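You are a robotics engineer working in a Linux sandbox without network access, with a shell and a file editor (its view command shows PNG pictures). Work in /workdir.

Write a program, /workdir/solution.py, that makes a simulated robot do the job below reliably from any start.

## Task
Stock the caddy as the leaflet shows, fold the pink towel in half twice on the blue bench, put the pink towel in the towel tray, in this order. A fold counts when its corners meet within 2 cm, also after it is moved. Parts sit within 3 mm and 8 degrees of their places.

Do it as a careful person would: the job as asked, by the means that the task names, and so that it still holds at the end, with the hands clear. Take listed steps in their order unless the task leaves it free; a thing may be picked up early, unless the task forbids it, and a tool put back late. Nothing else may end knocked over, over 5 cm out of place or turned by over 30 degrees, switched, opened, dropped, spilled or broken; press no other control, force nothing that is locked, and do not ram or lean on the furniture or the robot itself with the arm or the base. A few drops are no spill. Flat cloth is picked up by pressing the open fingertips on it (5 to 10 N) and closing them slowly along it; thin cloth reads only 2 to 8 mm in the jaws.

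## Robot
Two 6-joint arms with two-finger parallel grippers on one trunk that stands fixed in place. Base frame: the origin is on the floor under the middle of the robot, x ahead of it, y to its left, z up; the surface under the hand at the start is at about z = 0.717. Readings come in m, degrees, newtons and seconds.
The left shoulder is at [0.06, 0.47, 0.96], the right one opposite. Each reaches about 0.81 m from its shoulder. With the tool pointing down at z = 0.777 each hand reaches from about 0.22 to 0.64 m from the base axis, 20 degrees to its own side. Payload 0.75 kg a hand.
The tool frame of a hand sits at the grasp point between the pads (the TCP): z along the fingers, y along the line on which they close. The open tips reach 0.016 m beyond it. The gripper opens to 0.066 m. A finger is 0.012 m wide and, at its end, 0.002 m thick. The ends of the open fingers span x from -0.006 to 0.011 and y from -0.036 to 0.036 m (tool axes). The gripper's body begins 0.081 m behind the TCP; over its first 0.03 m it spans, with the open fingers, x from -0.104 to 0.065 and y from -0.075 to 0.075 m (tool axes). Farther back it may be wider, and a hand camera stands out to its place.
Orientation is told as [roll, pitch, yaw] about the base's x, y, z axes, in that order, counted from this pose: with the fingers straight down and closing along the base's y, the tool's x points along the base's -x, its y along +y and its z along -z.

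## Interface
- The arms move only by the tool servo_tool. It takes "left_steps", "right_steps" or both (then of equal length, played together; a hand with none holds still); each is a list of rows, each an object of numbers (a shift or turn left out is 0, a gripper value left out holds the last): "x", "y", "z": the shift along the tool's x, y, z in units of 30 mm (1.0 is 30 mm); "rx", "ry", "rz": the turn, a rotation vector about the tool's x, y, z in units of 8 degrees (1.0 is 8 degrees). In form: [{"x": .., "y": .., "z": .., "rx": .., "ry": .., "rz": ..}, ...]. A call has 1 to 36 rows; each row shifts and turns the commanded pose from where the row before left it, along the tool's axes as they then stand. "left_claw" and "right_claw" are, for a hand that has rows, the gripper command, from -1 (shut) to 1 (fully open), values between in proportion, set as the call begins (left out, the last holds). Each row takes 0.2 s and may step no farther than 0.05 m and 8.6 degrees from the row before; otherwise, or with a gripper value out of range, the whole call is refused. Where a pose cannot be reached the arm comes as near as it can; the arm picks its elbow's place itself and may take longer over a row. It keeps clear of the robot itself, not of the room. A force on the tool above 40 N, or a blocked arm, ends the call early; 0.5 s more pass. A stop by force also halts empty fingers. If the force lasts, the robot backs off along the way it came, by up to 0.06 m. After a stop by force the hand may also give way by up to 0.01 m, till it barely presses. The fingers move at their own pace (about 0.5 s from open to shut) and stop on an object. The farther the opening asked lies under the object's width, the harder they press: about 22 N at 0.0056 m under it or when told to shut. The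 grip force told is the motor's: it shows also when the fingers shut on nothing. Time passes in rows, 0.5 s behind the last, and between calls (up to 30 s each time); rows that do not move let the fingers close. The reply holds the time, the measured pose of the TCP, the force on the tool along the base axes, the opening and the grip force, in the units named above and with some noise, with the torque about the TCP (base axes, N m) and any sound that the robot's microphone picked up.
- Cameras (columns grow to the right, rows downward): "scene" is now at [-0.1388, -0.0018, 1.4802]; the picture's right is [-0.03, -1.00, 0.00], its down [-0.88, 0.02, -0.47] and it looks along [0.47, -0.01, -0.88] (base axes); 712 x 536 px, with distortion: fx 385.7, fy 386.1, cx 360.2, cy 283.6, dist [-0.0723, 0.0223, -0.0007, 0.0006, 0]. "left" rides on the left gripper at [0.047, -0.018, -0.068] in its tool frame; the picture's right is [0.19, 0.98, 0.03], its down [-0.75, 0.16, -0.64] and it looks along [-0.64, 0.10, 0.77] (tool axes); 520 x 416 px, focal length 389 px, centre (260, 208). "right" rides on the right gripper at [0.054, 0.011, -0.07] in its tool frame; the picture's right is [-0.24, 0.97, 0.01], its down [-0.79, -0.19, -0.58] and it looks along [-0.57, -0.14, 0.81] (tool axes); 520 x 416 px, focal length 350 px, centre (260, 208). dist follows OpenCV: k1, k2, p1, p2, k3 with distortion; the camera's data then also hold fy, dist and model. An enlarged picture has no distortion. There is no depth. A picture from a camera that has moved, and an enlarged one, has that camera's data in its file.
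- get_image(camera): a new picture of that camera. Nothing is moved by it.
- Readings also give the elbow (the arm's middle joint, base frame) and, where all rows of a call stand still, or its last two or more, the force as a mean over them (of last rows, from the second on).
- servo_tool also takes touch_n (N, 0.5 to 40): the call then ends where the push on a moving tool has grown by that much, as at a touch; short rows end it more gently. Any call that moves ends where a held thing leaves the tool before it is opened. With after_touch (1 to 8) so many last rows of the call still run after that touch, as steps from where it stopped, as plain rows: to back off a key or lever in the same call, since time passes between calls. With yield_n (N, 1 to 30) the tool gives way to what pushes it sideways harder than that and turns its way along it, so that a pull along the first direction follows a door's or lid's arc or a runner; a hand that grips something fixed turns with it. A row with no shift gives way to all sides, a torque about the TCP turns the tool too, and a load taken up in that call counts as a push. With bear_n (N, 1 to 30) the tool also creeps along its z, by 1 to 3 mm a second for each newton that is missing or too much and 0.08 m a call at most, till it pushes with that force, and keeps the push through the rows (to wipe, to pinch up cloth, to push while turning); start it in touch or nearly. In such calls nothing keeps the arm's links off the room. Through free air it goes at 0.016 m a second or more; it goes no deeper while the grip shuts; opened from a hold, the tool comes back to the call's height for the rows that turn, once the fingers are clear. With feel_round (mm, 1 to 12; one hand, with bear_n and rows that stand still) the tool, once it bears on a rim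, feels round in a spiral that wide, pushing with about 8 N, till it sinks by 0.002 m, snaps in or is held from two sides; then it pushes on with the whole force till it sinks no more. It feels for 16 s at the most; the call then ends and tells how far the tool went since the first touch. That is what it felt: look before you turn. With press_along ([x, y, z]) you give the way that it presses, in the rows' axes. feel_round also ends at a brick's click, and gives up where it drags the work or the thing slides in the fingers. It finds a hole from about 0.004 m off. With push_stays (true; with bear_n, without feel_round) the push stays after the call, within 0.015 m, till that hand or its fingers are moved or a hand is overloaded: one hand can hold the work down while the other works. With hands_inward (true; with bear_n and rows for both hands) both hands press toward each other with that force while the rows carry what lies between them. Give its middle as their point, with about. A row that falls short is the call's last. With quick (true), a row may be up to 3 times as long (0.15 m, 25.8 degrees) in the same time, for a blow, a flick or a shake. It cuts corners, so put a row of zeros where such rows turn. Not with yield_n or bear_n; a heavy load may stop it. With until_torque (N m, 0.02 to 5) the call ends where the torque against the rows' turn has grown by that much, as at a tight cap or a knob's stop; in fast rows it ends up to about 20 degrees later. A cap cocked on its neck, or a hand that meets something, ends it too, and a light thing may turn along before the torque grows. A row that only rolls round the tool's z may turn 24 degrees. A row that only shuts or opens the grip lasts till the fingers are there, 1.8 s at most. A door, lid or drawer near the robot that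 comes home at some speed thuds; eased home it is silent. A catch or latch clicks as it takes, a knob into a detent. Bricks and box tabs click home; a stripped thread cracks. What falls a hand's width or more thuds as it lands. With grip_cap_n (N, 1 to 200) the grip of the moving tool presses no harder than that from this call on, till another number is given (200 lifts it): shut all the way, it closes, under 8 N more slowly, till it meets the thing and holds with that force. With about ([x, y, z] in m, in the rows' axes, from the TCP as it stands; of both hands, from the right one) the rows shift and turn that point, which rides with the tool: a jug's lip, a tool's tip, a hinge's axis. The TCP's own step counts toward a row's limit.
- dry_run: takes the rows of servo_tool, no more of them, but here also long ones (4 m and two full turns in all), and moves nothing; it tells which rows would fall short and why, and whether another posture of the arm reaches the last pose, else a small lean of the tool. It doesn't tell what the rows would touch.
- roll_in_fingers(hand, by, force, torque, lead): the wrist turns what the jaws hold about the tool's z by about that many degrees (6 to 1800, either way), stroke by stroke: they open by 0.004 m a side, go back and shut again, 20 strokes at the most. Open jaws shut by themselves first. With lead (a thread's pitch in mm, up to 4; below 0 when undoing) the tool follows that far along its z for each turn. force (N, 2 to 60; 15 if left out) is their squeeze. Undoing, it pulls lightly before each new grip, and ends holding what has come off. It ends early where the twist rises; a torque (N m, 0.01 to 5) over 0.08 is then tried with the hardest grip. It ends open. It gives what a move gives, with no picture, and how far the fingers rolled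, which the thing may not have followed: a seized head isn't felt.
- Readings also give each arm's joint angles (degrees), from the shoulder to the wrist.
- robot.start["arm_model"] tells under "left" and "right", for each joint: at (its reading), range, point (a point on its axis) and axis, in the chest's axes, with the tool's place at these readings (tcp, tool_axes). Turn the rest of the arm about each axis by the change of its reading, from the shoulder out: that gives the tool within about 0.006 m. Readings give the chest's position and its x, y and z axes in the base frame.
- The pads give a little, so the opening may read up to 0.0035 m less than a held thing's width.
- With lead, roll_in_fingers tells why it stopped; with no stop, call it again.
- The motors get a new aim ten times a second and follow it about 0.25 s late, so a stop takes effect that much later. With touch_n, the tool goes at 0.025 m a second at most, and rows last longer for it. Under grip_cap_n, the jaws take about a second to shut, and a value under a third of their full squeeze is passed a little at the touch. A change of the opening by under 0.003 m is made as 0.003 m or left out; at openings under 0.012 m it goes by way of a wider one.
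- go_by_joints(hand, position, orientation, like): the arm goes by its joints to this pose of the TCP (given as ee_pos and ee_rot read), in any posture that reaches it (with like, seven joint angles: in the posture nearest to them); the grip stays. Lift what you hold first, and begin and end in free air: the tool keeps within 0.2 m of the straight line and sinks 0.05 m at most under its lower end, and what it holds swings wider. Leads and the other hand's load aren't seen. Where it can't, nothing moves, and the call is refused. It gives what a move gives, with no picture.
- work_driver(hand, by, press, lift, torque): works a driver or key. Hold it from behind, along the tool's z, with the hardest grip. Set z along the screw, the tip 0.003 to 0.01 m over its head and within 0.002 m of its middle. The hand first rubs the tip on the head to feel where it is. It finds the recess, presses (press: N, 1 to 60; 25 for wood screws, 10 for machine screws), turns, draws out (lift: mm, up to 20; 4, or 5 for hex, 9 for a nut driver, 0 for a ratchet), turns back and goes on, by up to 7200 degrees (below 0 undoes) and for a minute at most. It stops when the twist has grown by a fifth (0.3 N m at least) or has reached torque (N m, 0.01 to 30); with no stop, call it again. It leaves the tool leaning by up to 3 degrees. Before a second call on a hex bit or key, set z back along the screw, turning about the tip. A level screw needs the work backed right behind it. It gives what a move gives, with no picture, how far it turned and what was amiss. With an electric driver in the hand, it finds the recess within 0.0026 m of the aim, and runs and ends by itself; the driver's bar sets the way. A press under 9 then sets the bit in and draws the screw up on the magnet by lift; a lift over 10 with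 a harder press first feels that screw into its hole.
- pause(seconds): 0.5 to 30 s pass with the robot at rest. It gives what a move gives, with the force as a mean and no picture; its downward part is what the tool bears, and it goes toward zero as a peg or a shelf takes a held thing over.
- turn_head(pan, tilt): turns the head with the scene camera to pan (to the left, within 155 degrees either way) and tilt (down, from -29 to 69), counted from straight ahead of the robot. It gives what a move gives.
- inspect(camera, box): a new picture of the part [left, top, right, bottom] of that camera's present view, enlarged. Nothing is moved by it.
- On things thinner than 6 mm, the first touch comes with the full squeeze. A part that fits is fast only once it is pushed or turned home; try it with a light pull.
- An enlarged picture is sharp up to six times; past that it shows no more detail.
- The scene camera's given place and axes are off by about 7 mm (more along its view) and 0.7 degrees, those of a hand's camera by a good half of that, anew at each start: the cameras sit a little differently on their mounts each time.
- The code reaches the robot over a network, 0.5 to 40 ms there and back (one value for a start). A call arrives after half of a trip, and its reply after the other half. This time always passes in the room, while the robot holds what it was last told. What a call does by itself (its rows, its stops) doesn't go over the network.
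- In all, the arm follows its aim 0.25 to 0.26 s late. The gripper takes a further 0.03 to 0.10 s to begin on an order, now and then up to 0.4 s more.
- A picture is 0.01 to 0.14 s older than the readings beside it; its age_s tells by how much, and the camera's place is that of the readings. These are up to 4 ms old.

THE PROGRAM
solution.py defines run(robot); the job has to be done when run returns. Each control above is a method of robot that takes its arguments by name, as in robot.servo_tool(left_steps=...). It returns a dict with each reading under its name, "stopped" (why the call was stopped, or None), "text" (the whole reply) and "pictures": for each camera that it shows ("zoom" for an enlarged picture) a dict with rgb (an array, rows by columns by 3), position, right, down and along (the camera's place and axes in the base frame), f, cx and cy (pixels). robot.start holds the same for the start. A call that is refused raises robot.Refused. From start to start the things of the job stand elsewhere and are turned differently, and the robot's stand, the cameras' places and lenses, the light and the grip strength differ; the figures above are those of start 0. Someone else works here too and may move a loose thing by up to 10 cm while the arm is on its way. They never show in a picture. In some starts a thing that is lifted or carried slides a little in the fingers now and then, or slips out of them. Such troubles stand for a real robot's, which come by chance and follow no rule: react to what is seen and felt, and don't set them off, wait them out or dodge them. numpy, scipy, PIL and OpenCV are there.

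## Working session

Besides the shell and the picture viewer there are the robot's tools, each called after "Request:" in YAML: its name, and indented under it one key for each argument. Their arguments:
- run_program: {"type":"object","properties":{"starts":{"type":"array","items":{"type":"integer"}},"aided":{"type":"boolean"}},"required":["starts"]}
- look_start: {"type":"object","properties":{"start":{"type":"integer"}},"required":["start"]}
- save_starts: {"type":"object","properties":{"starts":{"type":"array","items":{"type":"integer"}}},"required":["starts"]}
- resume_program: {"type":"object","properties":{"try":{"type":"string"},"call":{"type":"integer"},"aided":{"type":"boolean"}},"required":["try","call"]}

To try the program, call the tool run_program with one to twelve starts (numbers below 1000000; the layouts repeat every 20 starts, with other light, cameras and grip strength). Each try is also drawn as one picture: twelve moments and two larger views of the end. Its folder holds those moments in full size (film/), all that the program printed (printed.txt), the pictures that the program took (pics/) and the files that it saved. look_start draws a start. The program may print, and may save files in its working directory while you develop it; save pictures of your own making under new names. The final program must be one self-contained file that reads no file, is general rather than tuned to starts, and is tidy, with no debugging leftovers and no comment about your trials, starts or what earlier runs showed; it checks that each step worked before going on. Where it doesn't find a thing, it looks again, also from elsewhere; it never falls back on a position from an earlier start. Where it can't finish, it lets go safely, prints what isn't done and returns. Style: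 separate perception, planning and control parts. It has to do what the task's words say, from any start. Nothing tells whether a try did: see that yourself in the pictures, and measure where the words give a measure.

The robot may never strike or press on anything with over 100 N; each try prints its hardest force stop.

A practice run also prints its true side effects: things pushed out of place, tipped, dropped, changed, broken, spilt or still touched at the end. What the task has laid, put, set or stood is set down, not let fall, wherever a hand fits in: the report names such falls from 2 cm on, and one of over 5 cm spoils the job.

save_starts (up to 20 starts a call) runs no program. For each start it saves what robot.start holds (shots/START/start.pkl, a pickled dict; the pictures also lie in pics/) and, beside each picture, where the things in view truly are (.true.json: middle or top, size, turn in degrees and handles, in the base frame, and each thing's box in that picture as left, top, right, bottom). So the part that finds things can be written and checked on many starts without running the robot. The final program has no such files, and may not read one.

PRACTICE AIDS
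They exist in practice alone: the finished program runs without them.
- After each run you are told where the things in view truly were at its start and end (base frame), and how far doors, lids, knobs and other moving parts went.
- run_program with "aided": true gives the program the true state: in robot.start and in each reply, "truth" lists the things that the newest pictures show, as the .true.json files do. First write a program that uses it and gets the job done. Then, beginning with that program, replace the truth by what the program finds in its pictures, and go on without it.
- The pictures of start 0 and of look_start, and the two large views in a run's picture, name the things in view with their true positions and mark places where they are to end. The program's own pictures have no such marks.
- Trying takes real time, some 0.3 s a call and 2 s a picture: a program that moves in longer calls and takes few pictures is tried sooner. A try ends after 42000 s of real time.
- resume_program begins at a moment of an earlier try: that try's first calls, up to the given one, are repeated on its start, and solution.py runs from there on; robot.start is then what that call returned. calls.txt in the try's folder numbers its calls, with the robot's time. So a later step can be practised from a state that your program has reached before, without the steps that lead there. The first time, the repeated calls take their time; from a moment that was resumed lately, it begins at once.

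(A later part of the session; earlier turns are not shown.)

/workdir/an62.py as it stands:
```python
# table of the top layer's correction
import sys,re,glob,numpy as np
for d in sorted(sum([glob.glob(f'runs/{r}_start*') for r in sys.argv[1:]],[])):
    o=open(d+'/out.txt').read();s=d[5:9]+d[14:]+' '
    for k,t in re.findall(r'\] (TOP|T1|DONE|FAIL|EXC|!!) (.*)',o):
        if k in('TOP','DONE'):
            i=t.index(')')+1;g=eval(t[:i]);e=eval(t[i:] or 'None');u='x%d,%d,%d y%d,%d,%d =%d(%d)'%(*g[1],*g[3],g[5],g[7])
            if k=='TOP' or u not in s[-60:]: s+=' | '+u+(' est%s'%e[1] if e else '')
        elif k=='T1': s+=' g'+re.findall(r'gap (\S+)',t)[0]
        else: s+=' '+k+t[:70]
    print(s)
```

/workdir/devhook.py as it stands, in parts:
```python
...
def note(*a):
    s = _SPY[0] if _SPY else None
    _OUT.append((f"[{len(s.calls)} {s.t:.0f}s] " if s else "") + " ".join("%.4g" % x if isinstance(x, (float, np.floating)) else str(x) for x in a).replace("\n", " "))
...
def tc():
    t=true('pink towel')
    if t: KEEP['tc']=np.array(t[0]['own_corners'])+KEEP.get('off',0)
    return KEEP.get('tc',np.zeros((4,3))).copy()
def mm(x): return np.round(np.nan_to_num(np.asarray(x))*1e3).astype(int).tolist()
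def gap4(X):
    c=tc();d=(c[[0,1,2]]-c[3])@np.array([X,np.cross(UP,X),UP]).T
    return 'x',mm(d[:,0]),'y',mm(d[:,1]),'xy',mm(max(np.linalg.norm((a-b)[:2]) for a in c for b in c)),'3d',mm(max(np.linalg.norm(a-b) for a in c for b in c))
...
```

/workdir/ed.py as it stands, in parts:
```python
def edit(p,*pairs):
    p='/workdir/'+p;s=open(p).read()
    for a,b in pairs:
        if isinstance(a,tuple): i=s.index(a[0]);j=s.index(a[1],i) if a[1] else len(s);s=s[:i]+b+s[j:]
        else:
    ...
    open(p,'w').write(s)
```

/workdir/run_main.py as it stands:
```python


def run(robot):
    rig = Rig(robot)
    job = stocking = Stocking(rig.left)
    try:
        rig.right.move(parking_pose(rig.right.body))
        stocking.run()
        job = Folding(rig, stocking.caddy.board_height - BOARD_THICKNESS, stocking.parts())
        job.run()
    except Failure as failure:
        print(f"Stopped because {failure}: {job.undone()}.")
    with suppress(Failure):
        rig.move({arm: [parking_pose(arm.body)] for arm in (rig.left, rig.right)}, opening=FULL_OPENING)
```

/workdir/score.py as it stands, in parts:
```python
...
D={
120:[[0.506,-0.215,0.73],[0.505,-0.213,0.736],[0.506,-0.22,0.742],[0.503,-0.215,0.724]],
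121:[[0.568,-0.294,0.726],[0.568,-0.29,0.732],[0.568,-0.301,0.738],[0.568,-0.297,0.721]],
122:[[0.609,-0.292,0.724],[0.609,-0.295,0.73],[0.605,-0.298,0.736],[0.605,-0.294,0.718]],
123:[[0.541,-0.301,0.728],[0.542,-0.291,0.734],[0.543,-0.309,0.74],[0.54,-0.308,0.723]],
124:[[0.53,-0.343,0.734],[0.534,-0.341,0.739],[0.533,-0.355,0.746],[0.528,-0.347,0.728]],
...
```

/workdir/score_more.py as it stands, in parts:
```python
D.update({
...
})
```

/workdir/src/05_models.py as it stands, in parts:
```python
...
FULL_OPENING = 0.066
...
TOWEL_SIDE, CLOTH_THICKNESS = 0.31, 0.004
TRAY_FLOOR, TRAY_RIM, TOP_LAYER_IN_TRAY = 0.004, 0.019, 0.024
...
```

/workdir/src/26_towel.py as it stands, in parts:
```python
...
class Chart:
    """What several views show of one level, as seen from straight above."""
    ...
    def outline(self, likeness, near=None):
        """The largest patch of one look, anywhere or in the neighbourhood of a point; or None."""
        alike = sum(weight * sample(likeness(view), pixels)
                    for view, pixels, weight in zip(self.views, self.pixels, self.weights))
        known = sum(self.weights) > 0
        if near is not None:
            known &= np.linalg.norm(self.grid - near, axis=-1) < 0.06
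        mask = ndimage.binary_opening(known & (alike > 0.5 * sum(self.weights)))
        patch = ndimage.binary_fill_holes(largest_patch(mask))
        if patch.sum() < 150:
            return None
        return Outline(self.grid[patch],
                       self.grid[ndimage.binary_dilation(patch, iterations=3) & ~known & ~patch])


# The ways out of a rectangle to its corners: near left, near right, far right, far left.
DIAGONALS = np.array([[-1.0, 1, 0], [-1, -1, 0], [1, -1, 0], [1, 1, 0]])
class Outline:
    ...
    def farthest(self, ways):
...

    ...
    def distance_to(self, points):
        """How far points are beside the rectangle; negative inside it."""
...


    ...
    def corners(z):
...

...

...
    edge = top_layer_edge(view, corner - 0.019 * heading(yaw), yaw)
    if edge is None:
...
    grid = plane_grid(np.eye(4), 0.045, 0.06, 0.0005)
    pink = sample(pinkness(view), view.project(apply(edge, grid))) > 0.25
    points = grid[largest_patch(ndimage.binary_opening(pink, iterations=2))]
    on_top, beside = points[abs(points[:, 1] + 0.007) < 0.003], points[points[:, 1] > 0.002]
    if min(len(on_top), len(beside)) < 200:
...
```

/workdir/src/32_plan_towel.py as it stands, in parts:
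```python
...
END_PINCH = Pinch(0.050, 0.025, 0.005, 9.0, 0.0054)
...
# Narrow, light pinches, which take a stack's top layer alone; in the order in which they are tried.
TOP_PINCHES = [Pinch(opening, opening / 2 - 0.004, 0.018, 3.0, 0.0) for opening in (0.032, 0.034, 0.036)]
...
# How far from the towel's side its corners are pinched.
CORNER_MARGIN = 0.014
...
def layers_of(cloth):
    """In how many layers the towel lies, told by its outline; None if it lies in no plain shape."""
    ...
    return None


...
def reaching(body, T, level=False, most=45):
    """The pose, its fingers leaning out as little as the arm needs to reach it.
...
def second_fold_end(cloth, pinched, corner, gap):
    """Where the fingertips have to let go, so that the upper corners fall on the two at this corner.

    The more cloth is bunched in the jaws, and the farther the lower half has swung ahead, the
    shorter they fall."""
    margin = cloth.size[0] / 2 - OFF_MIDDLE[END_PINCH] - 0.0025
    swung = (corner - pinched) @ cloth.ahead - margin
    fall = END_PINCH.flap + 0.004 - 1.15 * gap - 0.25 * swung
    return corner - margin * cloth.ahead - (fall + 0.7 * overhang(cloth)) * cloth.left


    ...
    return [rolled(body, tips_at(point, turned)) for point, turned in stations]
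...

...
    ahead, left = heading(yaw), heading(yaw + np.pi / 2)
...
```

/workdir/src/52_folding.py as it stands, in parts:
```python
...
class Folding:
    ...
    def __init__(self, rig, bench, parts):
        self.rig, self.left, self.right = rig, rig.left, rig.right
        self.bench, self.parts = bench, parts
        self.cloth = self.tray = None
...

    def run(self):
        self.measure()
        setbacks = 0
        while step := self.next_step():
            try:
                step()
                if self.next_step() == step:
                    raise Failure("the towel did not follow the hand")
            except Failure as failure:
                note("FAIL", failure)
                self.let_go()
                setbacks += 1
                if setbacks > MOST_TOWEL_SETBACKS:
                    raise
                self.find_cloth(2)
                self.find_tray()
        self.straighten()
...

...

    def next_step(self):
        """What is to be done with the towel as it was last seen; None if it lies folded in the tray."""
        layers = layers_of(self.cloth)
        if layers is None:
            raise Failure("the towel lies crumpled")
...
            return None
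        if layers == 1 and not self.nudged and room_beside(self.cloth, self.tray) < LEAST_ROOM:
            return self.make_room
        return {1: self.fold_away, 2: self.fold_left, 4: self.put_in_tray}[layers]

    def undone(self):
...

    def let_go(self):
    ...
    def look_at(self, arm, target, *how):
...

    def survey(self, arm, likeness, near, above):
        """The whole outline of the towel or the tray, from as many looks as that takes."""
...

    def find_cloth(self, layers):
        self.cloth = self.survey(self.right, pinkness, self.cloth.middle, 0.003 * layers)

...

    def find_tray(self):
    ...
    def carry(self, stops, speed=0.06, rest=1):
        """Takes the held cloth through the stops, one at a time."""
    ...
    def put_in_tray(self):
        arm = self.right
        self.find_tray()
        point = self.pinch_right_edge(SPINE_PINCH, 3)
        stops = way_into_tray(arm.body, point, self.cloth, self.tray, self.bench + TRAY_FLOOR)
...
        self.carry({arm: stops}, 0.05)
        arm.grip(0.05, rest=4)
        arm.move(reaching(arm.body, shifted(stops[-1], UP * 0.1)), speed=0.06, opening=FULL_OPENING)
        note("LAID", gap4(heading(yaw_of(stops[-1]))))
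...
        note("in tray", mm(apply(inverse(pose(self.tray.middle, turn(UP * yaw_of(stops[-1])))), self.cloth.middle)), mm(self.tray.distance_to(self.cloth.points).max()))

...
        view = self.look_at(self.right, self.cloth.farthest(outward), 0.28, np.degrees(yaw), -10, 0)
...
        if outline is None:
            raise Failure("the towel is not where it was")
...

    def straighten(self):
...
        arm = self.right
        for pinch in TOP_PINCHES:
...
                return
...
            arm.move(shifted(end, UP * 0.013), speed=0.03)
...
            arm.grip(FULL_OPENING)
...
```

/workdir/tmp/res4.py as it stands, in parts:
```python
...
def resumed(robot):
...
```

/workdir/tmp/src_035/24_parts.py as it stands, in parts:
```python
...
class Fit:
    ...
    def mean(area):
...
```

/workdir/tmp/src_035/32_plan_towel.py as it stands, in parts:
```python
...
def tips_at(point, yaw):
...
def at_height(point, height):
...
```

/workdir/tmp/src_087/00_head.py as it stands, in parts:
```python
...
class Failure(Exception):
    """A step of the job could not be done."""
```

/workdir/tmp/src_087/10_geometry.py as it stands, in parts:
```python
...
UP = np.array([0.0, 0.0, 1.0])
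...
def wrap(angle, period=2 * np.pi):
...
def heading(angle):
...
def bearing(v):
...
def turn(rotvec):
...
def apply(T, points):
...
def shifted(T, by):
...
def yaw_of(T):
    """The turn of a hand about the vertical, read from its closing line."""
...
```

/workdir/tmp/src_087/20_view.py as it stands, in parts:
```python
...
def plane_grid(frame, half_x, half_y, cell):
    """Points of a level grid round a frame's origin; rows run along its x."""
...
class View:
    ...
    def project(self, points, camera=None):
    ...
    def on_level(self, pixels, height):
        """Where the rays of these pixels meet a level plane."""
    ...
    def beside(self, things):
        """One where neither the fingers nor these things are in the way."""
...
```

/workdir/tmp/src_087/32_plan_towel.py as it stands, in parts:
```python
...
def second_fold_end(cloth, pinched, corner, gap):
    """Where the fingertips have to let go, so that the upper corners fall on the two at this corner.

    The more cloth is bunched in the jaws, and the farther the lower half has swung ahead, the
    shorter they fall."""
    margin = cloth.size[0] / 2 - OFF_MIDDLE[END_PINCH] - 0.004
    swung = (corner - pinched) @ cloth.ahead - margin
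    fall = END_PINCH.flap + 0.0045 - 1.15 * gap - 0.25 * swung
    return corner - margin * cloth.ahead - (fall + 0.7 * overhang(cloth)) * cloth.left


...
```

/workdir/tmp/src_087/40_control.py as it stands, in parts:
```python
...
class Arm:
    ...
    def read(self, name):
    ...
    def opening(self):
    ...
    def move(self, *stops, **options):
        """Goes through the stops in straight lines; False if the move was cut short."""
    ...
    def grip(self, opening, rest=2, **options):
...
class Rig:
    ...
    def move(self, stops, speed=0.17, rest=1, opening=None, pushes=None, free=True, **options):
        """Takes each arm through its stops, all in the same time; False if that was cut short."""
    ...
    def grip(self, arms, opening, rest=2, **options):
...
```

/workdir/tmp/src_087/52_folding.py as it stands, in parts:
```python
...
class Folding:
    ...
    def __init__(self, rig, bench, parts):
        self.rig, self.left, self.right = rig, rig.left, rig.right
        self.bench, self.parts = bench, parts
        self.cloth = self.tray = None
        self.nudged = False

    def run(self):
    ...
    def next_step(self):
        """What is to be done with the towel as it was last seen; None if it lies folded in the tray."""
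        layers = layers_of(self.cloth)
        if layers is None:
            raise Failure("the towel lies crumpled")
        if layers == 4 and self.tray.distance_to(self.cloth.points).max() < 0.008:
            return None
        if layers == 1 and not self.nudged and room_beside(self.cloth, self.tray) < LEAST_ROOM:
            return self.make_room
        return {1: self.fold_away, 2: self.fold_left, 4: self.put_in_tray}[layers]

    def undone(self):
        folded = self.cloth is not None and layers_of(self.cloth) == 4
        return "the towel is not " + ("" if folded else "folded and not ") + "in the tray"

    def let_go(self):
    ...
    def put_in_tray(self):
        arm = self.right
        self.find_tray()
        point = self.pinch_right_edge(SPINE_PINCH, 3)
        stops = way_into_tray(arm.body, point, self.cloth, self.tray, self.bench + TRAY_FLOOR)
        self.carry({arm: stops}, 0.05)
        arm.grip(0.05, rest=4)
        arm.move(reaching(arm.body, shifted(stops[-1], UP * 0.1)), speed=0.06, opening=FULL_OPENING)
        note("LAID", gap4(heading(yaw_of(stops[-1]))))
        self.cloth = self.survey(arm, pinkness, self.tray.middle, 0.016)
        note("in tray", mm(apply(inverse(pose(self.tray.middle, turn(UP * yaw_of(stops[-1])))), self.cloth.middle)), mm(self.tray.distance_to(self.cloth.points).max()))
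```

```bash
cd /workdir && cat > e.py <<'E'
from ed import edit
s=open('src/32_plan_towel.py').read();s=s[:s.index('def top_layer_shortfall')]+'''def top_layer_pull(body, pinch, corner, shortfall, yaw):
    """The hand's poses where it pinches the top layer by this corner, and where it has drawn it out.

    It draws a little backward too, since a layer that is pulled taut swings its corner ahead."""
    ahead, left = heading(yaw), heading(yaw + np.pi / 2)
    point = corner + UP * pinch.height - CORNER_MARGIN * ahead - pinch.inset * left
    pull = (shortfall + 0.002) * left - 0.008 * ahead
    end = reaching(body, tips_at(point + pull, yaw), level=True)
    return shifted(end, -pull), end


'''
open('src/32_plan_towel.py','w').write(s)
edit('src/32_plan_towel.py',("for opening in (0.032, 0.037, 0.042)]\n","""for opening in (0.032, 0.034, 0.036)]
# How far the top layer's corner may fall short before it is drawn out, and before the fold is amiss.
TIDY_SHORTFALL, MOST_SHORTFALL = 0.016, 0.02
"""),("OFF_MIDDLE[END_PINCH] - 0.004\n","OFF_MIDDLE[END_PINCH] - 0.0025\n"),("END_PINCH.flap + 0.0045","END_PINCH.flap + 0.004"))
edit('src/26_towel.py',('''def stack_corners(view, corner, yaw):
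    """Near this far left corner of the folded towel: the top layer's corner, and that of the lower
    layer which stands out to its left. None if none does."""
''','''def top_corner(view, corner, yaw):
    """The top layer's corner near this far left corner of the folded towel, and how far the layers
    under it are seen to stand out to its left."""
'''),('''    if edge is None:
        return None
    grid = plane_grid(np.eye(4)''','''    if edge is None:
        return corner, 0.0
    grid = plane_grid(np.eye(4)'''),('''< 200:
        return None
    lower = apply(edge, beside[np.argmax(beside @ [0.6, 1.0, 0.0])])
    return (apply(edge, [on_top[:, 0].max(), 0.0, 0.0]),
            view.on_level(view.project(lower), corner[2] - 2 * CLOTH_THICKNESS))
''','''< 200:
        return corner, 0.0
    top, lower = apply(edge, [[on_top[:, 0].max(), 0.0, 0.0], beside[np.argmax(beside @ [0.6, 1.0, 0.0])]])
    lower = view.on_level(view.project(lower), corner[2] - 2 * CLOTH_THICKNESS)
    return top, (lower - top) @ heading(yaw + np.pi / 2)
'''))
s=open('src/52_folding.py').read();s=s[:s.index('    def open_corners')]+'''    def find_top_corner(self, yaw):
        outward = heading(yaw + np.pi / 4)
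        view = self.look_at(self.right, self.cloth.farthest(outward), 0.28, np.degrees(yaw), -10, 0)
        outline = Chart([view], self.bench + TOP_LAYER_IN_TRAY).outline(pinkness)
        if outline is None:
            raise Failure("the towel is not where it was")
        return top_corner(view, outline.farthest(outward), yaw)

    def straighten(self):
        """Draws the top layer out if it lies in ripples, and so falls short of the other corners."""
        arm = self.right
        for pinch in TOP_PINCHES:
            yaw = self.laid_yaw + wrap(self.cloth.yaw - self.laid_yaw, np.pi / 2)
            corner, shortfall = self.find_top_corner(yaw)
            note("TOP", gap4(heading(yaw)), (mm((corner - tc()[2]) @ turn(UP * yaw)), mm([shortfall])))
            if shortfall < TIDY_SHORTFALL:
                return
            start, end = top_layer_pull(arm.body, pinch, at_height(corner, self.bench), shortfall, yaw)
            self.pinch({arm: start}, pinch)
            note("T1", "gap", round(arm.opening() * 1e3, 1))
            arm.move(shifted(end, UP * 0.013), speed=0.03)
            beyond = shifted(end, 0.012 * heading(yaw + np.pi / 2))
            arm.move(shifted(beyond, UP * 0.01), speed=0.04, rest=2, opening=pinch.opening)
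            arm.move(reaching(arm.body, shifted(beyond, UP * 0.08)), speed=0.05)
            arm.grip(FULL_OPENING)
            self.find_cloth(5)
        if self.next_step() or self.find_top_corner(yaw)[1] > MOST_SHORTFALL:
            raise Failure("the top layer could not be drawn straight")


'''
open('src/52_folding.py','w').write(s)
edit('src/52_folding.py',("MOST_SHORTFALL, OVERDRAW = 0.007, 0.004\n",""),
("""        self.straighten(yaw_of(stops[-1]))
        note("DONE", gap4(heading(yaw_of(stops[-1]))))
""",""),
("        self.nudged = False\n","        self.nudged, self.laid_yaw = False, 0.0\n"),
("""                self.find_cloth(2)
                self.find_tray()
""","""                self.find_cloth(2)
                self.find_tray()
        self.straighten()
        note("DONE", gap4(heading(self.laid_yaw)))

    def lies_in_tray(self):
        return self.tray is not None and self.tray.distance_to(self.cloth.points).max() < 0.008
"""),
("if layers == 4 and self.tray.distance_to(self.cloth.points).max() < 0.008:","if layers == 4 and self.lies_in_tray():"),
("""        folded = self.cloth is not None and layers_of(self.cloth) == 4
        return "the towel is not " + ("" if folded else "folded and not ") + "in the tray"
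""","""        if self.cloth is None or layers_of(self.cloth) != 4:
            return "the towel does not lie folded in the tray"
        return "the towel's corners may not meet" if self.lies_in_tray() else "the towel is not in the tray"
"""),
("""        self.carry({arm: stops}, 0.05)
""","""        self.laid_yaw = yaw_of(stops[-1])
        self.carry({arm: stops}, 0.05)
"""),
("""    def find_cloth(self, layers):
        self.cloth = self.survey(self.right, pinkness, self.cloth.middle, 0.003 * layers)
""","""    def find_cloth(self, layers):
        self.cloth = self.survey(self.right, pinkness, self.cloth.middle, 0.003 * layers)

    def find_cloth_in_tray(self):
        self.cloth = self.survey(self.right, pinkness, self.tray.middle, TRAY_FLOOR + 0.012)
"""),("self.cloth = self.survey(arm, pinkness, self.tray.middle, 0.016)","self.find_cloth_in_tray()"),("self.find_cloth(5)","self.find_cloth_in_tray()"))
E
python3 e.py; cat > ex27.py <<'E'
def run(robot):
    F=resumed(robot);b=F.cloth=F.survey(F.right,pinkness,F.cloth.middle,.016);F.tray=b;F.find_tray()
    F.laid_yaw=b.yaw+np.pi/2*np.round((bearing(tc().mean(0)-b.middle)-np.pi/4-b.yaw)/(np.pi/2))
    F.straighten();note('DONE',gap4(heading(F.laid_yaw)))
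E
./build.sh "tmp/res4.py ex27.py"
```

```text
(no output)
```

Request:
resume_program:
  try: "067_start1012"
  call: 141
  aided: true

```text
start 1012: the program ran to its end; ended at 301 s after 29 calls; force stops 0; side effects: none; picture: runs/095_start1012/film.png
truly, at the start (base frame, m): mouthwash beaker middle [0.45, 0.199, 0.756], turned -89.0 degrees; polish tub middle [0.441, 0.383, 0.74], turned 134.0 degrees; brushing timer middle [0.407, 0.274, 0.755], turned 62.0 degrees; microbrush tube middle [0.35, 0.375, 0.752], turned -81.0 degrees; mixing pot middle [0.297, 0.303, 0.737], turned 12.0 degrees; mixing pot middle [0.335, 0.212, 0.737], turned -79.0 degrees; varnish bottle middle [0.349, 0.298, 0.75], turned -125.0 degrees; varnish bottle middle [0.383, 0.198, 0.75], turned -89.0 degrees; floss dispenser middle [0.459, 0.295, 0.742], turned -85.0 degrees; pink towel middle [0.482, -0.05, 0.713], its own corners [[0.323, 0.104, 0.713], [0.329, -0.198, 0.714], [0.632, -0.199, 0.713], [0.627, 0.104, 0.713]], 100% lying open; blue bench top [0.607, -0.052, 0.71], turned -89.0 degrees; towel tray top [0.501, -0.331, 0.714], turned -90.0 degrees; hygiene set-up board middle [0.453, 0.279, 0.714], turned -89.0 degrees; hygiene caddy middle [0.559, 0.282, 0.731], turned -89.0 degrees
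truly, at the end (base frame, m): mouthwash beaker middle [0.45, 0.199, 0.756], turned -89.0 degrees; polish tub middle [0.441, 0.383, 0.74], turned 134.0 degrees; brushing timer middle [0.407, 0.274, 0.755], turned 62.0 degrees; microbrush tube middle [0.35, 0.375, 0.752], turned -81.0 degrees; mixing pot middle [0.297, 0.303, 0.737], turned 12.0 degrees; mixing pot middle [0.335, 0.212, 0.737], turned -79.0 degrees; varnish bottle middle [0.349, 0.298, 0.75], turned -125.0 degrees; varnish bottle middle [0.383, 0.198, 0.75], turned -89.0 degrees; floss dispenser middle [0.459, 0.295, 0.742], turned -85.0 degrees; pink towel middle [0.505, -0.303, 0.726], its own corners [[0.557, -0.227, 0.724], [0.562, -0.229, 0.728], [0.568, -0.238, 0.732], [0.559, -0.228, 0.717]], 27% lying open; blue bench top [0.607, -0.052, 0.71], turned -89.0 degrees; towel tray top [0.501, -0.331, 0.714], turned -90.0 degrees; towel tray middle [0.501, -0.331, 0.721], turned -90.0 degrees; caddy leaflet middle [0.801, 0.004, 0.852], turned -84.0 degrees; hygiene set-up board middle [0.453, 0.279, 0.714], turned -89.0 degrees; hygiene caddy middle [0.559, 0.282, 0.731], turned -89.0 degrees
```

```bash
cd /workdir && python3 an62.py 095
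```

```text
095_1012  | x-3,4,4 y6,2,-37 =44(45) est[38] g6.2 | x-2,3,7 y1,-1,-11 =16(20) est[11] | x-2,3,9 y1,-1,-10 =16(20)
```

```bash
cd /workdir && python3 mkfinal.py && cp solution.py tmp/final_096.py
```

```text
unused ['__init__']
undefined set()
2569 lines; long: []
```

Request:
run_program:
  starts: [140,141,142,143,144,145,146,147,148,149]

```text
start 140: the program ran to its end; ended at 602 s after 448 calls; force stops 0; side effects: none; picture: runs/096_start140/film.png
truly, at the start (base frame, m): mouthwash beaker middle [0.434, 0.26, 0.76], turned -88.0 degrees; polish tub middle [0.4, 0.427, 0.746], turned 99.0 degrees; brushing timer middle [0.434, 0.386, 0.76], turned 143.0 degrees; microbrush tube middle [0.345, 0.469, 0.757], turned -87.0 degrees; mixing pot middle [0.302, 0.408, 0.743], turned -8.0 degrees; mixing pot middle [0.276, 0.317, 0.743], turned 96.0 degrees; varnish bottle middle [0.354, 0.378, 0.755], turned -130.0 degrees; varnish bottle middle [0.366, 0.258, 0.755], turned -88.0 degrees; floss dispenser middle [0.32, 0.334, 0.748], turned 26.0 degrees; pink towel middle [0.467, 0.018, 0.72], its own corners [[0.307, 0.171, 0.72], [0.315, -0.131, 0.721], [0.619, -0.129, 0.72], [0.611, 0.174, 0.72]], 100% lying open; blue bench top [0.592, 0.018, 0.717], turned -88.0 degrees; towel tray top [0.433, -0.288, 0.721], turned -81.0 degrees; hygiene set-up board middle [0.435, 0.347, 0.721], turned -88.0 degrees; hygiene caddy middle [0.541, 0.351, 0.737], turned -88.0 degrees; towel tray middle [0.433, -0.288, 0.728], turned -81.0 degrees
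truly, at the end (base frame, m): mouthwash beaker middle [0.562, 0.428, 0.768], turned -64.0 degrees; polish tub middle [0.567, 0.366, 0.754], turned 131.0 degrees; brushing timer middle [0.57, 0.314, 0.767], turned 115.0 degrees; microbrush tube middle [0.572, 0.268, 0.764], turned -105.0 degrees; mixing pot middle [0.512, 0.265, 0.751], turned -76.0 degrees; mixing pot middle [0.511, 0.309, 0.751], turned 150.0 degrees; varnish bottle middle [0.508, 0.351, 0.762], turned 161.0 degrees; varnish bottle middle [0.505, 0.389, 0.762], turned 14.0 degrees; floss dispenser middle [0.502, 0.433, 0.756], turned -88.0 degrees; pink towel middle [0.445, -0.285, 0.734], its own corners [[0.517, -0.227, 0.73], [0.508, -0.211, 0.734], [0.509, -0.219, 0.741], [0.515, -0.222, 0.724]], 24% lying open; blue bench top [0.592, 0.018, 0.717], turned -88.0 degrees; towel tray top [0.433, -0.288, 0.721], turned -81.0 degrees; hygiene set-up board middle [0.435, 0.347, 0.721], turned -88.0 degrees; towel tray middle [0.433, -0.288, 0.728], turned -81.0 degrees; hygiene caddy middle [0.541, 0.351, 0.737], turned -88.0 degrees

start 141: the program ran to its end; ended at 599 s after 464 calls; force stops 0; side effects: none; picture: runs/096_start141/film.png
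truly, at the start (base frame, m): mouthwash beaker middle [0.411, 0.231, 0.757], turned -82.0 degrees; polish tub middle [0.383, 0.372, 0.742], turned -34.0 degrees; brushing timer middle [0.416, 0.326, 0.756], turned 135.0 degrees; microbrush tube middle [0.313, 0.392, 0.753], turned -116.0 degrees; mixing pot middle [0.254, 0.403, 0.739], turned 116.0 degrees; mixing pot middle [0.288, 0.23, 0.739], turned -44.0 degrees; varnish bottle middle [0.352, 0.331, 0.751], turned -75.0 degrees; varnish bottle middle [0.301, 0.285, 0.751], turned -130.0 degrees; floss dispenser middle [0.236, 0.308, 0.744], turned 64.0 degrees; pink towel middle [0.471, -0.013, 0.716], its own corners [[0.296, 0.123, 0.717], [0.335, -0.177, 0.718], [0.637, -0.144, 0.717], [0.598, 0.157, 0.717]], 100% lying open; blue bench top [0.595, -0.001, 0.714], turned -82.0 degrees; towel tray top [0.499, -0.364, 0.718], turned -90.0 degrees; hygiene set-up board middle [0.405, 0.311, 0.717], turned -82.0 degrees; hygiene caddy middle [0.522, 0.328, 0.733], turned -82.0 degrees
truly, at the end (base frame, m): mouthwash beaker middle [0.536, 0.409, 0.766], turned -44.0 degrees; polish tub middle [0.547, 0.345, 0.75], turned 53.0 degrees; brushing timer middle [0.557, 0.291, 0.764], turned 112.0 degrees; microbrush tube middle [0.564, 0.245, 0.761], turned -120.0 degrees; mixing pot middle [0.502, 0.235, 0.747], turned 54.0 degrees; mixing pot middle [0.495, 0.281, 0.747], turned 84.0 degrees; varnish bottle middle [0.482, 0.364, 0.759], turned 53.0 degrees; varnish bottle middle [0.488, 0.324, 0.759], turned -174.0 degrees; floss dispenser middle [0.473, 0.407, 0.752], turned 97.0 degrees; pink towel middle [0.506, -0.358, 0.73], its own corners [[0.578, -0.294, 0.726], [0.577, -0.283, 0.732], [0.577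, -0.294, 0.74], [0.57, -0.297, 0.721]], 27% lying open; blue bench top [0.595, -0.001, 0.714], turned -82.0 degrees; towel tray top [0.499, -0.364, 0.718], turned -90.0 degrees; hygiene set-up board middle [0.405, 0.311, 0.717], turned -82.0 degrees; towel tray middle [0.499, -0.364, 0.724], turned -90.0 degrees; hygiene caddy middle [0.522, 0.328, 0.733], turned -82.0 degrees

start 142: the program ran to its end; ended at 635 s after 489 calls; force stops 0; side effects: none; picture: runs/096_start142/film.png
truly, at the start (base frame, m): mouthwash beaker middle [0.462, 0.171, 0.756], turned -81.0 degrees; polish tub middle [0.42, 0.311, 0.741], turned -125.0 degrees; brushing timer middle [0.359, 0.335, 0.755], turned -26.0 degrees; microbrush tube middle [0.331, 0.201, 0.752], turned 96.0 degrees; mixing pot middle [0.278, 0.26, 0.738], turned 50.0 degrees; mixing pot middle [0.325, 0.126, 0.738], turned -14.0 degrees; varnish bottle middle [0.403, 0.24, 0.75], turned 178.0 degrees; varnish bottle middle [0.442, 0.253, 0.75], turned -169.0 degrees; floss dispenser middle [0.273, 0.335, 0.743], turned 2.0 degrees; pink towel middle [0.527, -0.074, 0.714], its own corners [[0.349, 0.058, 0.714], [0.394, -0.241, 0.715], [0.694, -0.202, 0.714], [0.65, 0.097, 0.714]], 100% lying open; blue bench top [0.651, -0.059, 0.712], turned -81.0 degrees; towel tray top [0.549, -0.36, 0.716], turned -98.0 degrees; hygiene set-up board middle [0.455, 0.249, 0.716], turned -81.0 degrees; hygiene caddy middle [0.573, 0.267, 0.732], turned -81.0 degrees
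truly, at the end (base frame, m): mouthwash beaker middle [0.584, 0.348, 0.764], turned -51.0 degrees; polish tub middle [0.598, 0.285, 0.749], turned -125.0 degrees; brushing timer middle [0.607, 0.232, 0.763], turned -30.0 degrees; microbrush tube middle [0.615, 0.186, 0.76], turned 85.0 degrees; mixing pot middle [0.547, 0.22, 0.746], turned -171.0 degrees; mixing pot middle [0.554, 0.175, 0.746], turned -34.0 degrees; varnish bottle middle [0.532, 0.303, 0.758], turned -84.0 degrees; varnish bottle middle [0.537, 0.263, 0.758], turned 140.0 degrees; floss dispenser middle [0.521, 0.345, 0.751], turned 98.0 degrees; pink towel middle [0.547, -0.369, 0.729], its own corners [[0.618, -0.296, 0.724], [0.61, -0.292, 0.73], [0.616, -0.305, 0.736], [0.614, -0.296, 0.718]], 26% lying open; blue bench top [0.651, -0.059, 0.712], turned -81.0 degrees; towel tray top [0.55, -0.37, 0.716], turned -84.0 degrees; towel tray middle [0.55, -0.37, 0.722], turned -84.0 degrees; hygiene set-up board middle [0.455, 0.249, 0.716], turned -81.0 degrees

start 143: the program ran to its end; ended at 572 s after 442 calls; force stops 0; side effects: none; picture: runs/096_start143/film.png
truly, at the start (base frame, m): mouthwash beaker middle [0.449, 0.209, 0.762], turned -92.0 degrees; polish tub middle [0.454, 0.369, 0.746], turned -102.0 degrees; brushing timer middle [0.441, 0.284, 0.761], turned -85.0 degrees; microbrush tube middle [0.308, 0.36, 0.758], turned -91.0 degrees; mixing pot middle [0.312, 0.407, 0.743], turned 78.0 degrees; mixing pot middle [0.326, 0.269, 0.743], turned -132.0 degrees; varnish bottle middle [0.36, 0.401, 0.756], turned 126.0 degrees; varnish bottle middle [0.383, 0.212, 0.756], turned -92.0 degrees; floss dispenser middle [0.35, 0.339, 0.748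], turned 95.0 degrees; pink towel middle [0.464, -0.04, 0.719], its own corners [[0.316, 0.125, 0.719], [0.301, -0.177, 0.72], [0.603, -0.199, 0.719], [0.619, 0.104, 0.719]], 100% lying open; blue bench top [0.588, -0.05, 0.716], turned -92.0 degrees; towel tray top [0.455, -0.35, 0.72], turned -104.0 degrees; hygiene set-up board middle [0.458, 0.29, 0.72], turned -92.0 degrees; hygiene caddy middle [0.563, 0.286, 0.737], turned -92.0 degrees; towel tray middle [0.455, -0.35, 0.727], turned -104.0 degrees
truly, at the end (base frame, m): mouthwash beaker middle [0.593, 0.368, 0.771], turned -73.0 degrees; polish tub middle [0.592, 0.3, 0.755], turned -103.0 degrees; brushing timer middle [0.593, 0.242, 0.77], turned -107.0 degrees; microbrush tube middle [0.59, 0.191, 0.767], turned -72.0 degrees; mixing pot middle [0.523, 0.194, 0.752], turned -3.0 degrees; mixing pot middle [0.526, 0.243, 0.752], turned -63.0 degrees; varnish bottle middle [0.526, 0.289, 0.764], turned 55.0 degrees; varnish bottle middle [0.527, 0.332, 0.764], turned 16.0 degrees; floss dispenser middle [0.526, 0.378, 0.757], turned 88.0 degrees; pink towel middle [0.463, -0.344, 0.732], its own corners [[0.552, -0.303, 0.729], [0.551, -0.308, 0.735], [0.55, -0.31, 0.741], [0.552, -0.307, 0.723]], 26% lying open; blue bench top [0.588, -0.05, 0.716], turned -92.0 degrees; towel tray top [0.455, -0.35, 0.72], turned -104.0 degrees; towel tray middle [0.455, -0.35, 0.727], turned -104.0 degrees; hygiene set-up board middle [0.458, 0.29, 0.72], turned -92.0 degrees

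start 144: the program ran to its end; ended at 580 s after 454 calls; force stops 0; side effects: none; picture: runs/096_start144/film.png
truly, at the start (base frame, m): mouthwash beaker middle [0.441, 0.184, 0.765], turned -96.0 degrees; polish tub middle [0.46, 0.371, 0.75], turned 46.0 degrees; brushing timer middle [0.395, 0.36, 0.764], turned 150.0 degrees; microbrush tube middle [0.34, 0.351, 0.761], turned 172.0 degrees; mixing pot middle [0.355, 0.394, 0.747], turned -106.0 degrees; mixing pot middle [0.326, 0.201, 0.747], turned -118.0 degrees; varnish bottle middle [0.388, 0.286, 0.759], turned -133.0 degrees; varnish bottle middle [0.374, 0.19, 0.759], turned -96.0 degrees; floss dispenser middle [0.452, 0.304, 0.752], turned 127.0 degrees; pink towel middle [0.442, -0.06, 0.724], its own corners [[0.303, 0.113, 0.724], [0.272, -0.188, 0.725], [0.573, -0.226, 0.724], [0.605, 0.075, 0.724]], 100% lying open; blue bench top [0.566, -0.077, 0.721], turned -96.0 degrees; towel tray top [0.444, -0.396, 0.725], turned -92.0 degrees; hygiene set-up board middle [0.454, 0.271, 0.725], turned -96.0 degrees; hygiene caddy middle [0.559, 0.26, 0.741], turned -96.0 degrees; caddy leaflet middle [0.74, -0.134, 0.849], turned -103.0 degrees
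truly, at the end (base frame, m): mouthwash beaker middle [0.592, 0.336, 0.773], turned -72.0 degrees; polish tub middle [0.588, 0.272, 0.758], turned -1.0 degrees; brushing timer middle [0.585, 0.218, 0.772], turned 124.0 degrees; microbrush tube middle [0.581, 0.17, 0.769], turned 135.0 degrees; mixing pot middle [0.519, 0.175, 0.755], turned -32.0 degrees; mixing pot middle [0.523, 0.221, 0.755], turned -26.0 degrees; varnish bottle middle [0.529, 0.305, 0.767], turned -37.0 degrees; varnish bottle middle [0.525, 0.264, 0.767], turned -152.0 degrees; floss dispenser middle [0.53, 0.349, 0.76], turned 83.0 degrees; pink towel middle [0.448, -0.4, 0.739], its own corners [[0.524, -0.337, 0.734], [0.528, -0.333, 0.739], [0.528, -0.348, 0.753], [0.524, -0.342, 0.728]], 27% lying open; blue bench top [0.566, -0.077, 0.721], turned -96.0 degrees; towel tray top [0.444, -0.396, 0.725], turned -92.0 degrees; towel tray middle [0.444, -0.396, 0.731], turned -92.0 degrees; hygiene set-up board middle [0.454, 0.271, 0.725], turned -96.0 degrees

start 145: the program ran to its end; ended at 556 s after 440 calls; force stops 0; side effects: none; picture: runs/096_start145/film.png
truly, at the start (base frame, m): mouthwash beaker middle [0.453, 0.24, 0.76], turned -85.0 degrees; polish tub middle [0.418, 0.412, 0.745], turned -119.0 degrees; brushing timer middle [0.437, 0.32, 0.759], turned 80.0 degrees; microbrush tube middle [0.391, 0.357, 0.756], turned -25.0 degrees; mixing pot middle [0.288, 0.381, 0.742], turned -98.0 degrees; mixing pot middle [0.297, 0.254, 0.742], turned -36.0 degrees; varnish bottle middle [0.339, 0.348, 0.754], turned -135.0 degrees; varnish bottle middle [0.38, 0.234, 0.754], turned -85.0 degrees; floss dispenser middle [0.309, 0.32, 0.747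], turned 110.0 degrees; pink towel middle [0.499, -0.012, 0.717], its own corners [[0.331, 0.134, 0.717], [0.353, -0.168, 0.718], [0.656, -0.152, 0.717], [0.635, 0.15, 0.717]], 100% lying open; blue bench top [0.623, -0.007, 0.714], turned -85.0 degrees; towel tray top [0.6, -0.324, 0.718], turned -119.0 degrees; hygiene set-up board middle [0.452, 0.316, 0.719], turned -85.0 degrees; hygiene caddy middle [0.566, 0.325, 0.735], turned -85.0 degrees
truly, at the end (base frame, m): mouthwash beaker middle [0.584, 0.408, 0.769], turned -61.0 degrees; polish tub middle [0.594, 0.341, 0.753], turned -165.0 degrees; brushing timer middle [0.6, 0.286, 0.768], turned 64.0 degrees; microbrush tube middle [0.603, 0.236, 0.765], turned -31.0 degrees; mixing pot middle [0.539, 0.231, 0.75], turned -164.0 degrees; mixing pot middle [0.535, 0.278, 0.75], turned 28.0 degrees; varnish bottle middle [0.53, 0.323, 0.763], turned 159.0 degrees; varnish bottle middle [0.526, 0.365, 0.763], turned 29.0 degrees; floss dispenser middle [0.519, 0.41, 0.755], turned 94.0 degrees; pink towel middle [0.594, -0.316, 0.73], its own corners [[0.593, -0.217, 0.727], [0.597, -0.217, 0.732], [0.592, -0.222, 0.738], [0.592, -0.226, 0.721]], 26% lying open; blue bench top [0.623, -0.007, 0.714], turned -85.0 degrees; towel tray top [0.6, -0.324, 0.718], turned -119.0 degrees; hygiene set-up board middle [0.452, 0.316, 0.719], turned -85.0 degrees; hygiene caddy middle [0.566, 0.325, 0.735], turned -85.0 degrees

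start 146: the program ran to its end; ended at 592 s after 452 calls; force stops 0; side effects: none; picture: runs/096_start146/film.png
truly, at the start (base frame, m): mouthwash beaker middle [0.455, 0.164, 0.762], turned -81.0 degrees; polish tub middle [0.43, 0.322, 0.747], turned 38.0 degrees; brushing timer middle [0.468, 0.26, 0.761], turned -66.0 degrees; microbrush tube middle [0.325, 0.316, 0.758], turned -142.0 degrees; mixing pot middle [0.271, 0.274, 0.744], turned 16.0 degrees; mixing pot middle [0.348, 0.254, 0.744], turned 83.0 degrees; varnish bottle middle [0.29, 0.2, 0.756], turned 160.0 degrees; varnish bottle middle [0.385, 0.153, 0.756], turned -81.0 degrees; floss dispenser middle [0.287, 0.234, 0.749], turned 3.0 degrees; pink towel middle [0.517, -0.073, 0.721], its own corners [[0.34, 0.06, 0.721], [0.383, -0.239, 0.722], [0.684, -0.202, 0.721], [0.642, 0.097, 0.721]], 100% lying open; blue bench top [0.641, -0.06, 0.718], turned -81.0 degrees; towel tray top [0.5, -0.406, 0.722], turned -85.0 degrees; hygiene set-up board middle [0.448, 0.25, 0.722], turned -81.0 degrees; hygiene caddy middle [0.558, 0.267, 0.738], turned -81.0 degrees; towel tray middle [0.5, -0.406, 0.728], turned -85.0 degrees
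truly, at the end (base frame, m): brushing timer middle [0.593, 0.231, 0.769], turned -67.0 degrees; microbrush tube middle [0.599, 0.186, 0.766], turned -163.0 degrees; mixing pot middle [0.538, 0.175, 0.752], turned -45.0 degrees; mixing pot middle [0.531, 0.22, 0.752], turned -169.0 degrees; varnish bottle middle [0.523, 0.262, 0.764], turned 130.0 degrees; pink towel middle [0.5, -0.406, 0.735], its own corners [[0.568, -0.336, 0.731], [0.566, -0.33, 0.736], [0.566, -0.341, 0.742], [0.57, -0.337, 0.725]], 26% lying open; blue bench top [0.641, -0.06, 0.718], turned -81.0 degrees; towel tray top [0.5, -0.406, 0.722], turned -85.0 degrees; towel tray middle [0.5, -0.406, 0.728], turned -85.0 degrees; hygiene set-up board middle [0.448, 0.25, 0.722], turned -81.0 degrees

start 147: the program ran to its end; ended at 572 s after 444 calls; force stops 0; side effects: none; picture: runs/096_start147/film.png
truly, at the start (base frame, m): mouthwash beaker middle [0.442, 0.254, 0.77], turned -86.0 degrees; polish tub middle [0.337, 0.395, 0.754], turned -143.0 degrees; brushing timer middle [0.446, 0.329, 0.768], turned 151.0 degrees; microbrush tube middle [0.442, 0.459, 0.765], turned 55.0 degrees; mixing pot middle [0.274, 0.42, 0.751], turned 132.0 degrees; mixing pot middle [0.291, 0.243, 0.751], turned 178.0 degrees; varnish bottle middle [0.342, 0.342, 0.763], turned -178.0 degrees; varnish bottle middle [0.372, 0.249, 0.763], turned -86.0 degrees; floss dispenser middle [0.409, 0.392, 0.756], turned -143.0 degrees; pink towel middle [0.484, 0.011, 0.727], its own corners [[0.319, 0.158, 0.727], [0.337, -0.143, 0.728], [0.64, -0.131, 0.727], [0.622, 0.171, 0.727]], 100% lying open; blue bench top [0.608, 0.014, 0.724], turned -86.0 degrees; towel tray top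 [0.557, -0.295, 0.728], turned -66.0 degrees; hygiene caddy middle [0.552, 0.346, 0.745], turned -86.0 degrees; hygiene set-up board middle [0.441, 0.339, 0.728], turned -86.0 degrees
truly, at the end (base frame, m): mouthwash beaker middle [0.572, 0.428, 0.778], turned -63.0 degrees; polish tub middle [0.579, 0.362, 0.762], turned -101.0 degrees; brushing timer middle [0.584, 0.306, 0.777], turned 134.0 degrees; microbrush tube middle [0.588, 0.258, 0.774], turned 28.0 degrees; mixing pot middle [0.524, 0.253, 0.759], turned 55.0 degrees; mixing pot middle [0.521, 0.3, 0.759], turned -69.0 degrees; varnish bottle middle [0.514, 0.386, 0.772], turned -65.0 degrees; varnish bottle middle [0.516, 0.344, 0.772], turned -134.0 degrees; floss dispenser middle [0.507, 0.431, 0.764], turned -87.0 degrees; pink towel middle [0.555, -0.29, 0.74], its own corners [[0.603, -0.2, 0.737], [0.598, -0.202, 0.742], [0.607, -0.211, 0.748], [0.6, -0.204, 0.731]], 26% lying open; blue bench top [0.608, 0.014, 0.724], turned -86.0 degrees; towel tray top [0.557, -0.295, 0.728], turned -66.0 degrees; hygiene set-up board middle [0.441, 0.339, 0.728], turned -86.0 degrees; hygiene caddy middle [0.552, 0.346, 0.745], turned -86.0 degrees; towel tray middle [0.557, -0.295, 0.734], turned -66.0 degrees

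start 148: the program ran to its end; ended at 563 s after 439 calls; force stops 0; side effects: none; picture: runs/096_start148/film.png
truly, at the start (base frame, m): mouthwash beaker middle [0.414, 0.343, 0.756], turned -89.0 degrees; polish tub middle [0.393, 0.482, 0.74], turned -176.0 degrees; brushing timer middle [0.433, 0.423, 0.755], turned 143.0 degrees; microbrush tube middle [0.342, 0.536, 0.752], turned -31.0 degrees; mixing pot middle [0.425, 0.545, 0.737], turned 36.0 degrees; mixing pot middle [0.304, 0.323, 0.737], turned -127.0 degrees; varnish bottle middle [0.317, 0.452, 0.75], turned -98.0 degrees; varnish bottle middle [0.348, 0.342, 0.75], turned -89.0 degrees; floss dispenser middle [0.268, 0.402, 0.743], turned -108.0 degrees; pink towel middle [0.444, 0.097, 0.713], its own corners [[0.286, 0.253, 0.713], [0.289, -0.05, 0.714], [0.593, -0.052, 0.713], [0.59, 0.25, 0.713]], 100% lying open; blue bench top [0.568, 0.095, 0.71], turned -89.0 degrees; towel tray top [0.557, -0.224, 0.714], turned -74.0 degrees; hygiene set-up board middle [0.417, 0.427, 0.714], turned -89.0 degrees; hygiene caddy middle [0.521, 0.429, 0.731], turned -89.0 degrees; towel tray middle [0.557, -0.224, 0.721], turned -74.0 degrees
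truly, at the end (base frame, m): mouthwash beaker middle [0.544, 0.511, 0.765], turned -67.0 degrees; polish tub middle [0.55, 0.444, 0.749], turned -155.0 degrees; brushing timer middle [0.552, 0.387, 0.764], turned 114.0 degrees; microbrush tube middle [0.553, 0.338, 0.76], turned -60.0 degrees; mixing pot middle [0.488, 0.384, 0.746], turned 58.0 degrees; mixing pot middle [0.488, 0.335, 0.746], turned 171.0 degrees; varnish bottle middle [0.485, 0.429, 0.758], turned 171.0 degrees; varnish bottle middle [0.483, 0.471, 0.758], turned -30.0 degrees; floss dispenser middle [0.479, 0.517, 0.751], turned -89.0 degrees; pink towel middle [0.556, -0.217, 0.727], its own corners [[0.605, -0.133, 0.723], [0.602, -0.129, 0.729], [0.609, -0.141, 0.735], [0.607, -0.132, 0.717]], 26% lying open; blue bench top [0.568, 0.095, 0.71], turned -89.0 degrees; towel tray top [0.557, -0.224, 0.714], turned -74.0 degrees; hygiene set-up board middle [0.417, 0.427, 0.714], turned -89.0 degrees; hygiene caddy middle [0.521, 0.429, 0.731], turned -89.0 degrees

start 149: the program ran to its end; ended at 649 s after 497 calls; force stops 0; side effects: none; picture: runs/096_start149/film.png
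truly, at the start (base frame, m): mouthwash beaker middle [0.441, 0.334, 0.757], turned -88.0 degrees; polish tub middle [0.425, 0.525, 0.743], turned 96.0 degrees; brushing timer middle [0.366, 0.446, 0.756], turned 172.0 degrees; microbrush tube middle [0.452, 0.445, 0.753], turned 159.0 degrees; mixing pot middle [0.277, 0.51, 0.74], turned -166.0 degrees; mixing pot middle [0.316, 0.305, 0.74], turned -60.0 degrees; varnish bottle middle [0.355, 0.507, 0.751], turned 94.0 degrees; varnish bottle middle [0.366, 0.331, 0.751], turned -88.0 degrees; floss dispenser middle [0.283, 0.402, 0.745], turned 162.0 degrees; pink towel middle [0.477, 0.089, 0.718], its own corners [[0.315, 0.241, 0.718], [0.325, -0.061, 0.719], [0.629, -0.058, 0.718], [0.619, 0.245, 0.718]], 100% lying open; blue bench top [0.601, 0.089, 0.715], turned -88.0 degrees; towel tray top [0.489, -0.211, 0.719], turned -110.0 degrees; hygiene set-up board middle [0.443, 0.418, 0.719], turned -88.0 degrees; hygiene caddy middle [0.561, 0.422, 0.734], turned -88.0 degrees; towel tray middle [0.489, -0.211, 0.726], turned -110.0 degrees
truly, at the end (base frame, m): mouthwash beaker middle [0.582, 0.498, 0.765], turned -66.0 degrees; polish tub middle [0.587, 0.437, 0.75], turned 76.0 degrees; brushing timer middle [0.591, 0.386, 0.764], turned 132.0 degrees; microbrush tube middle [0.592, 0.341, 0.761], turned 141.0 degrees; mixing pot middle [0.534, 0.338, 0.748], turned 95.0 degrees; mixing pot middle [0.531, 0.382, 0.748], turned 2.0 degrees; varnish bottle middle [0.526, 0.46, 0.759], turned 135.0 degrees; varnish bottle middle [0.528, 0.423, 0.759], turned -17.0 degrees; floss dispenser middle [0.522, 0.502, 0.752], turned 92.0 degrees; pink towel middle [0.495, -0.211, 0.732], its own corners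 [[0.577, -0.159, 0.728], [0.568, -0.147, 0.734], [0.572, -0.15, 0.739], [0.57, -0.156, 0.722]], 26% lying open; blue bench top [0.601, 0.089, 0.715], turned -88.0 degrees; towel tray top [0.491, -0.216, 0.719], turned -93.0 degrees; hygiene set-up board middle [0.443, 0.418, 0.719], turned -88.0 degrees; hygiene caddy middle [0.561, 0.422, 0.734], turned -88.0 degrees
```

```bash
cd /workdir && cat >> score_more.py <<'E'
D.update({
140:[[0.517,-0.227,0.73],[0.508,-0.211,0.734],[0.509,-0.219,0.741],[0.515,-0.222,0.724]],
141:[[0.578,-0.294,0.726],[0.577,-0.283,0.732],[0.577,-0.294,0.74],[0.57,-0.297,0.721]],
142:[[0.618,-0.296,0.724],[0.61,-0.292,0.73],[0.616,-0.305,0.736],[0.614,-0.296,0.718]],
143:[[0.552,-0.303,0.729],[0.551,-0.308,0.735],[0.55,-0.31,0.741],[0.552,-0.307,0.723]],
144:[[0.524,-0.337,0.734],[0.528,-0.333,0.739],[0.528,-0.348,0.753],[0.524,-0.342,0.728]],
145:[[0.593,-0.217,0.727],[0.597,-0.217,0.732],[0.592,-0.222,0.738],[0.592,-0.226,0.721]],
146:[[0.568,-0.336,0.731],[0.566,-0.33,0.736],[0.566,-0.341,0.742],[0.57,-0.337,0.725]],
147:[[0.603,-0.2,0.737],[0.598,-0.202,0.742],[0.607,-0.211,0.748],[0.6,-0.204,0.731]],
148:[[0.605,-0.133,0.723],[0.602,-0.129,0.729],[0.609,-0.141,0.735],[0.607,-0.132,0.717]],
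149:[[0.577,-0.159,0.728],[0.568,-0.147,0.734],[0.572,-0.15,0.739],[0.57,-0.156,0.722]],
})
E
python3 score.py 140; cat runs/096_start*/printed.txt | head; for s in 140 141 142 143 144 145 146 147 148 149; do echo -n "$s: "; tail -22 runs/096_start$s/calls.txt | awk '{printf "%s", substr($4,1,1)}'; echo; done
```

```text
140 from above 18.4  in space 18.8 01:19 02:16 03: 8 12:11 13:16 23:18
141 from above 15.7  in space 20.5 01:13 02:14 03:10 12:14 13:19 23:20
142 from above 14.3  in space 20.2 01:11 02:15 03: 7 12:16 13:13 23:20
143 from above 7.3  in space 18.4 01: 8 02:14 03: 7 12: 6 13:12 23:18
144 from above 15.0  in space 26.0 01: 8 02:22 03: 8 12:21 13:15 23:26
145 from above 10.3  in space 17.5 01: 6 02:12 03:11 12: 9 13:15 23:17
146 from above 11.0  in space 17.9 01: 8 02:12 03: 6 12:13 13:14 23:18
147 from above 12.7  in space 19.7 01: 7 02:16 03: 8 12:14 13:11 23:20
148 from above 13.9  in space 20.2 01: 8 02:15 03: 6 12:15 13:13 23:20
149 from above 15.0  in space 18.1 01:16 02:15 03:10 12: 7 13:15 23:18
140: ssssssssssssssssgsgsgs
141: sgssssssssssssssgsgsgs
142: ssssssssssssssssgsgsgs
143: ssssssssssssssssgsgsgs
144: ssssssssssssssssgsgsgs
145: ssssssssssssssssgsgsgs
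146: ssssssssssssssssgsgsgs
147: ssssssssssssssssgsgsgs
148: ssssssssssssssssgsgsgs
149: sgssssssssssssssgsgsgs
```

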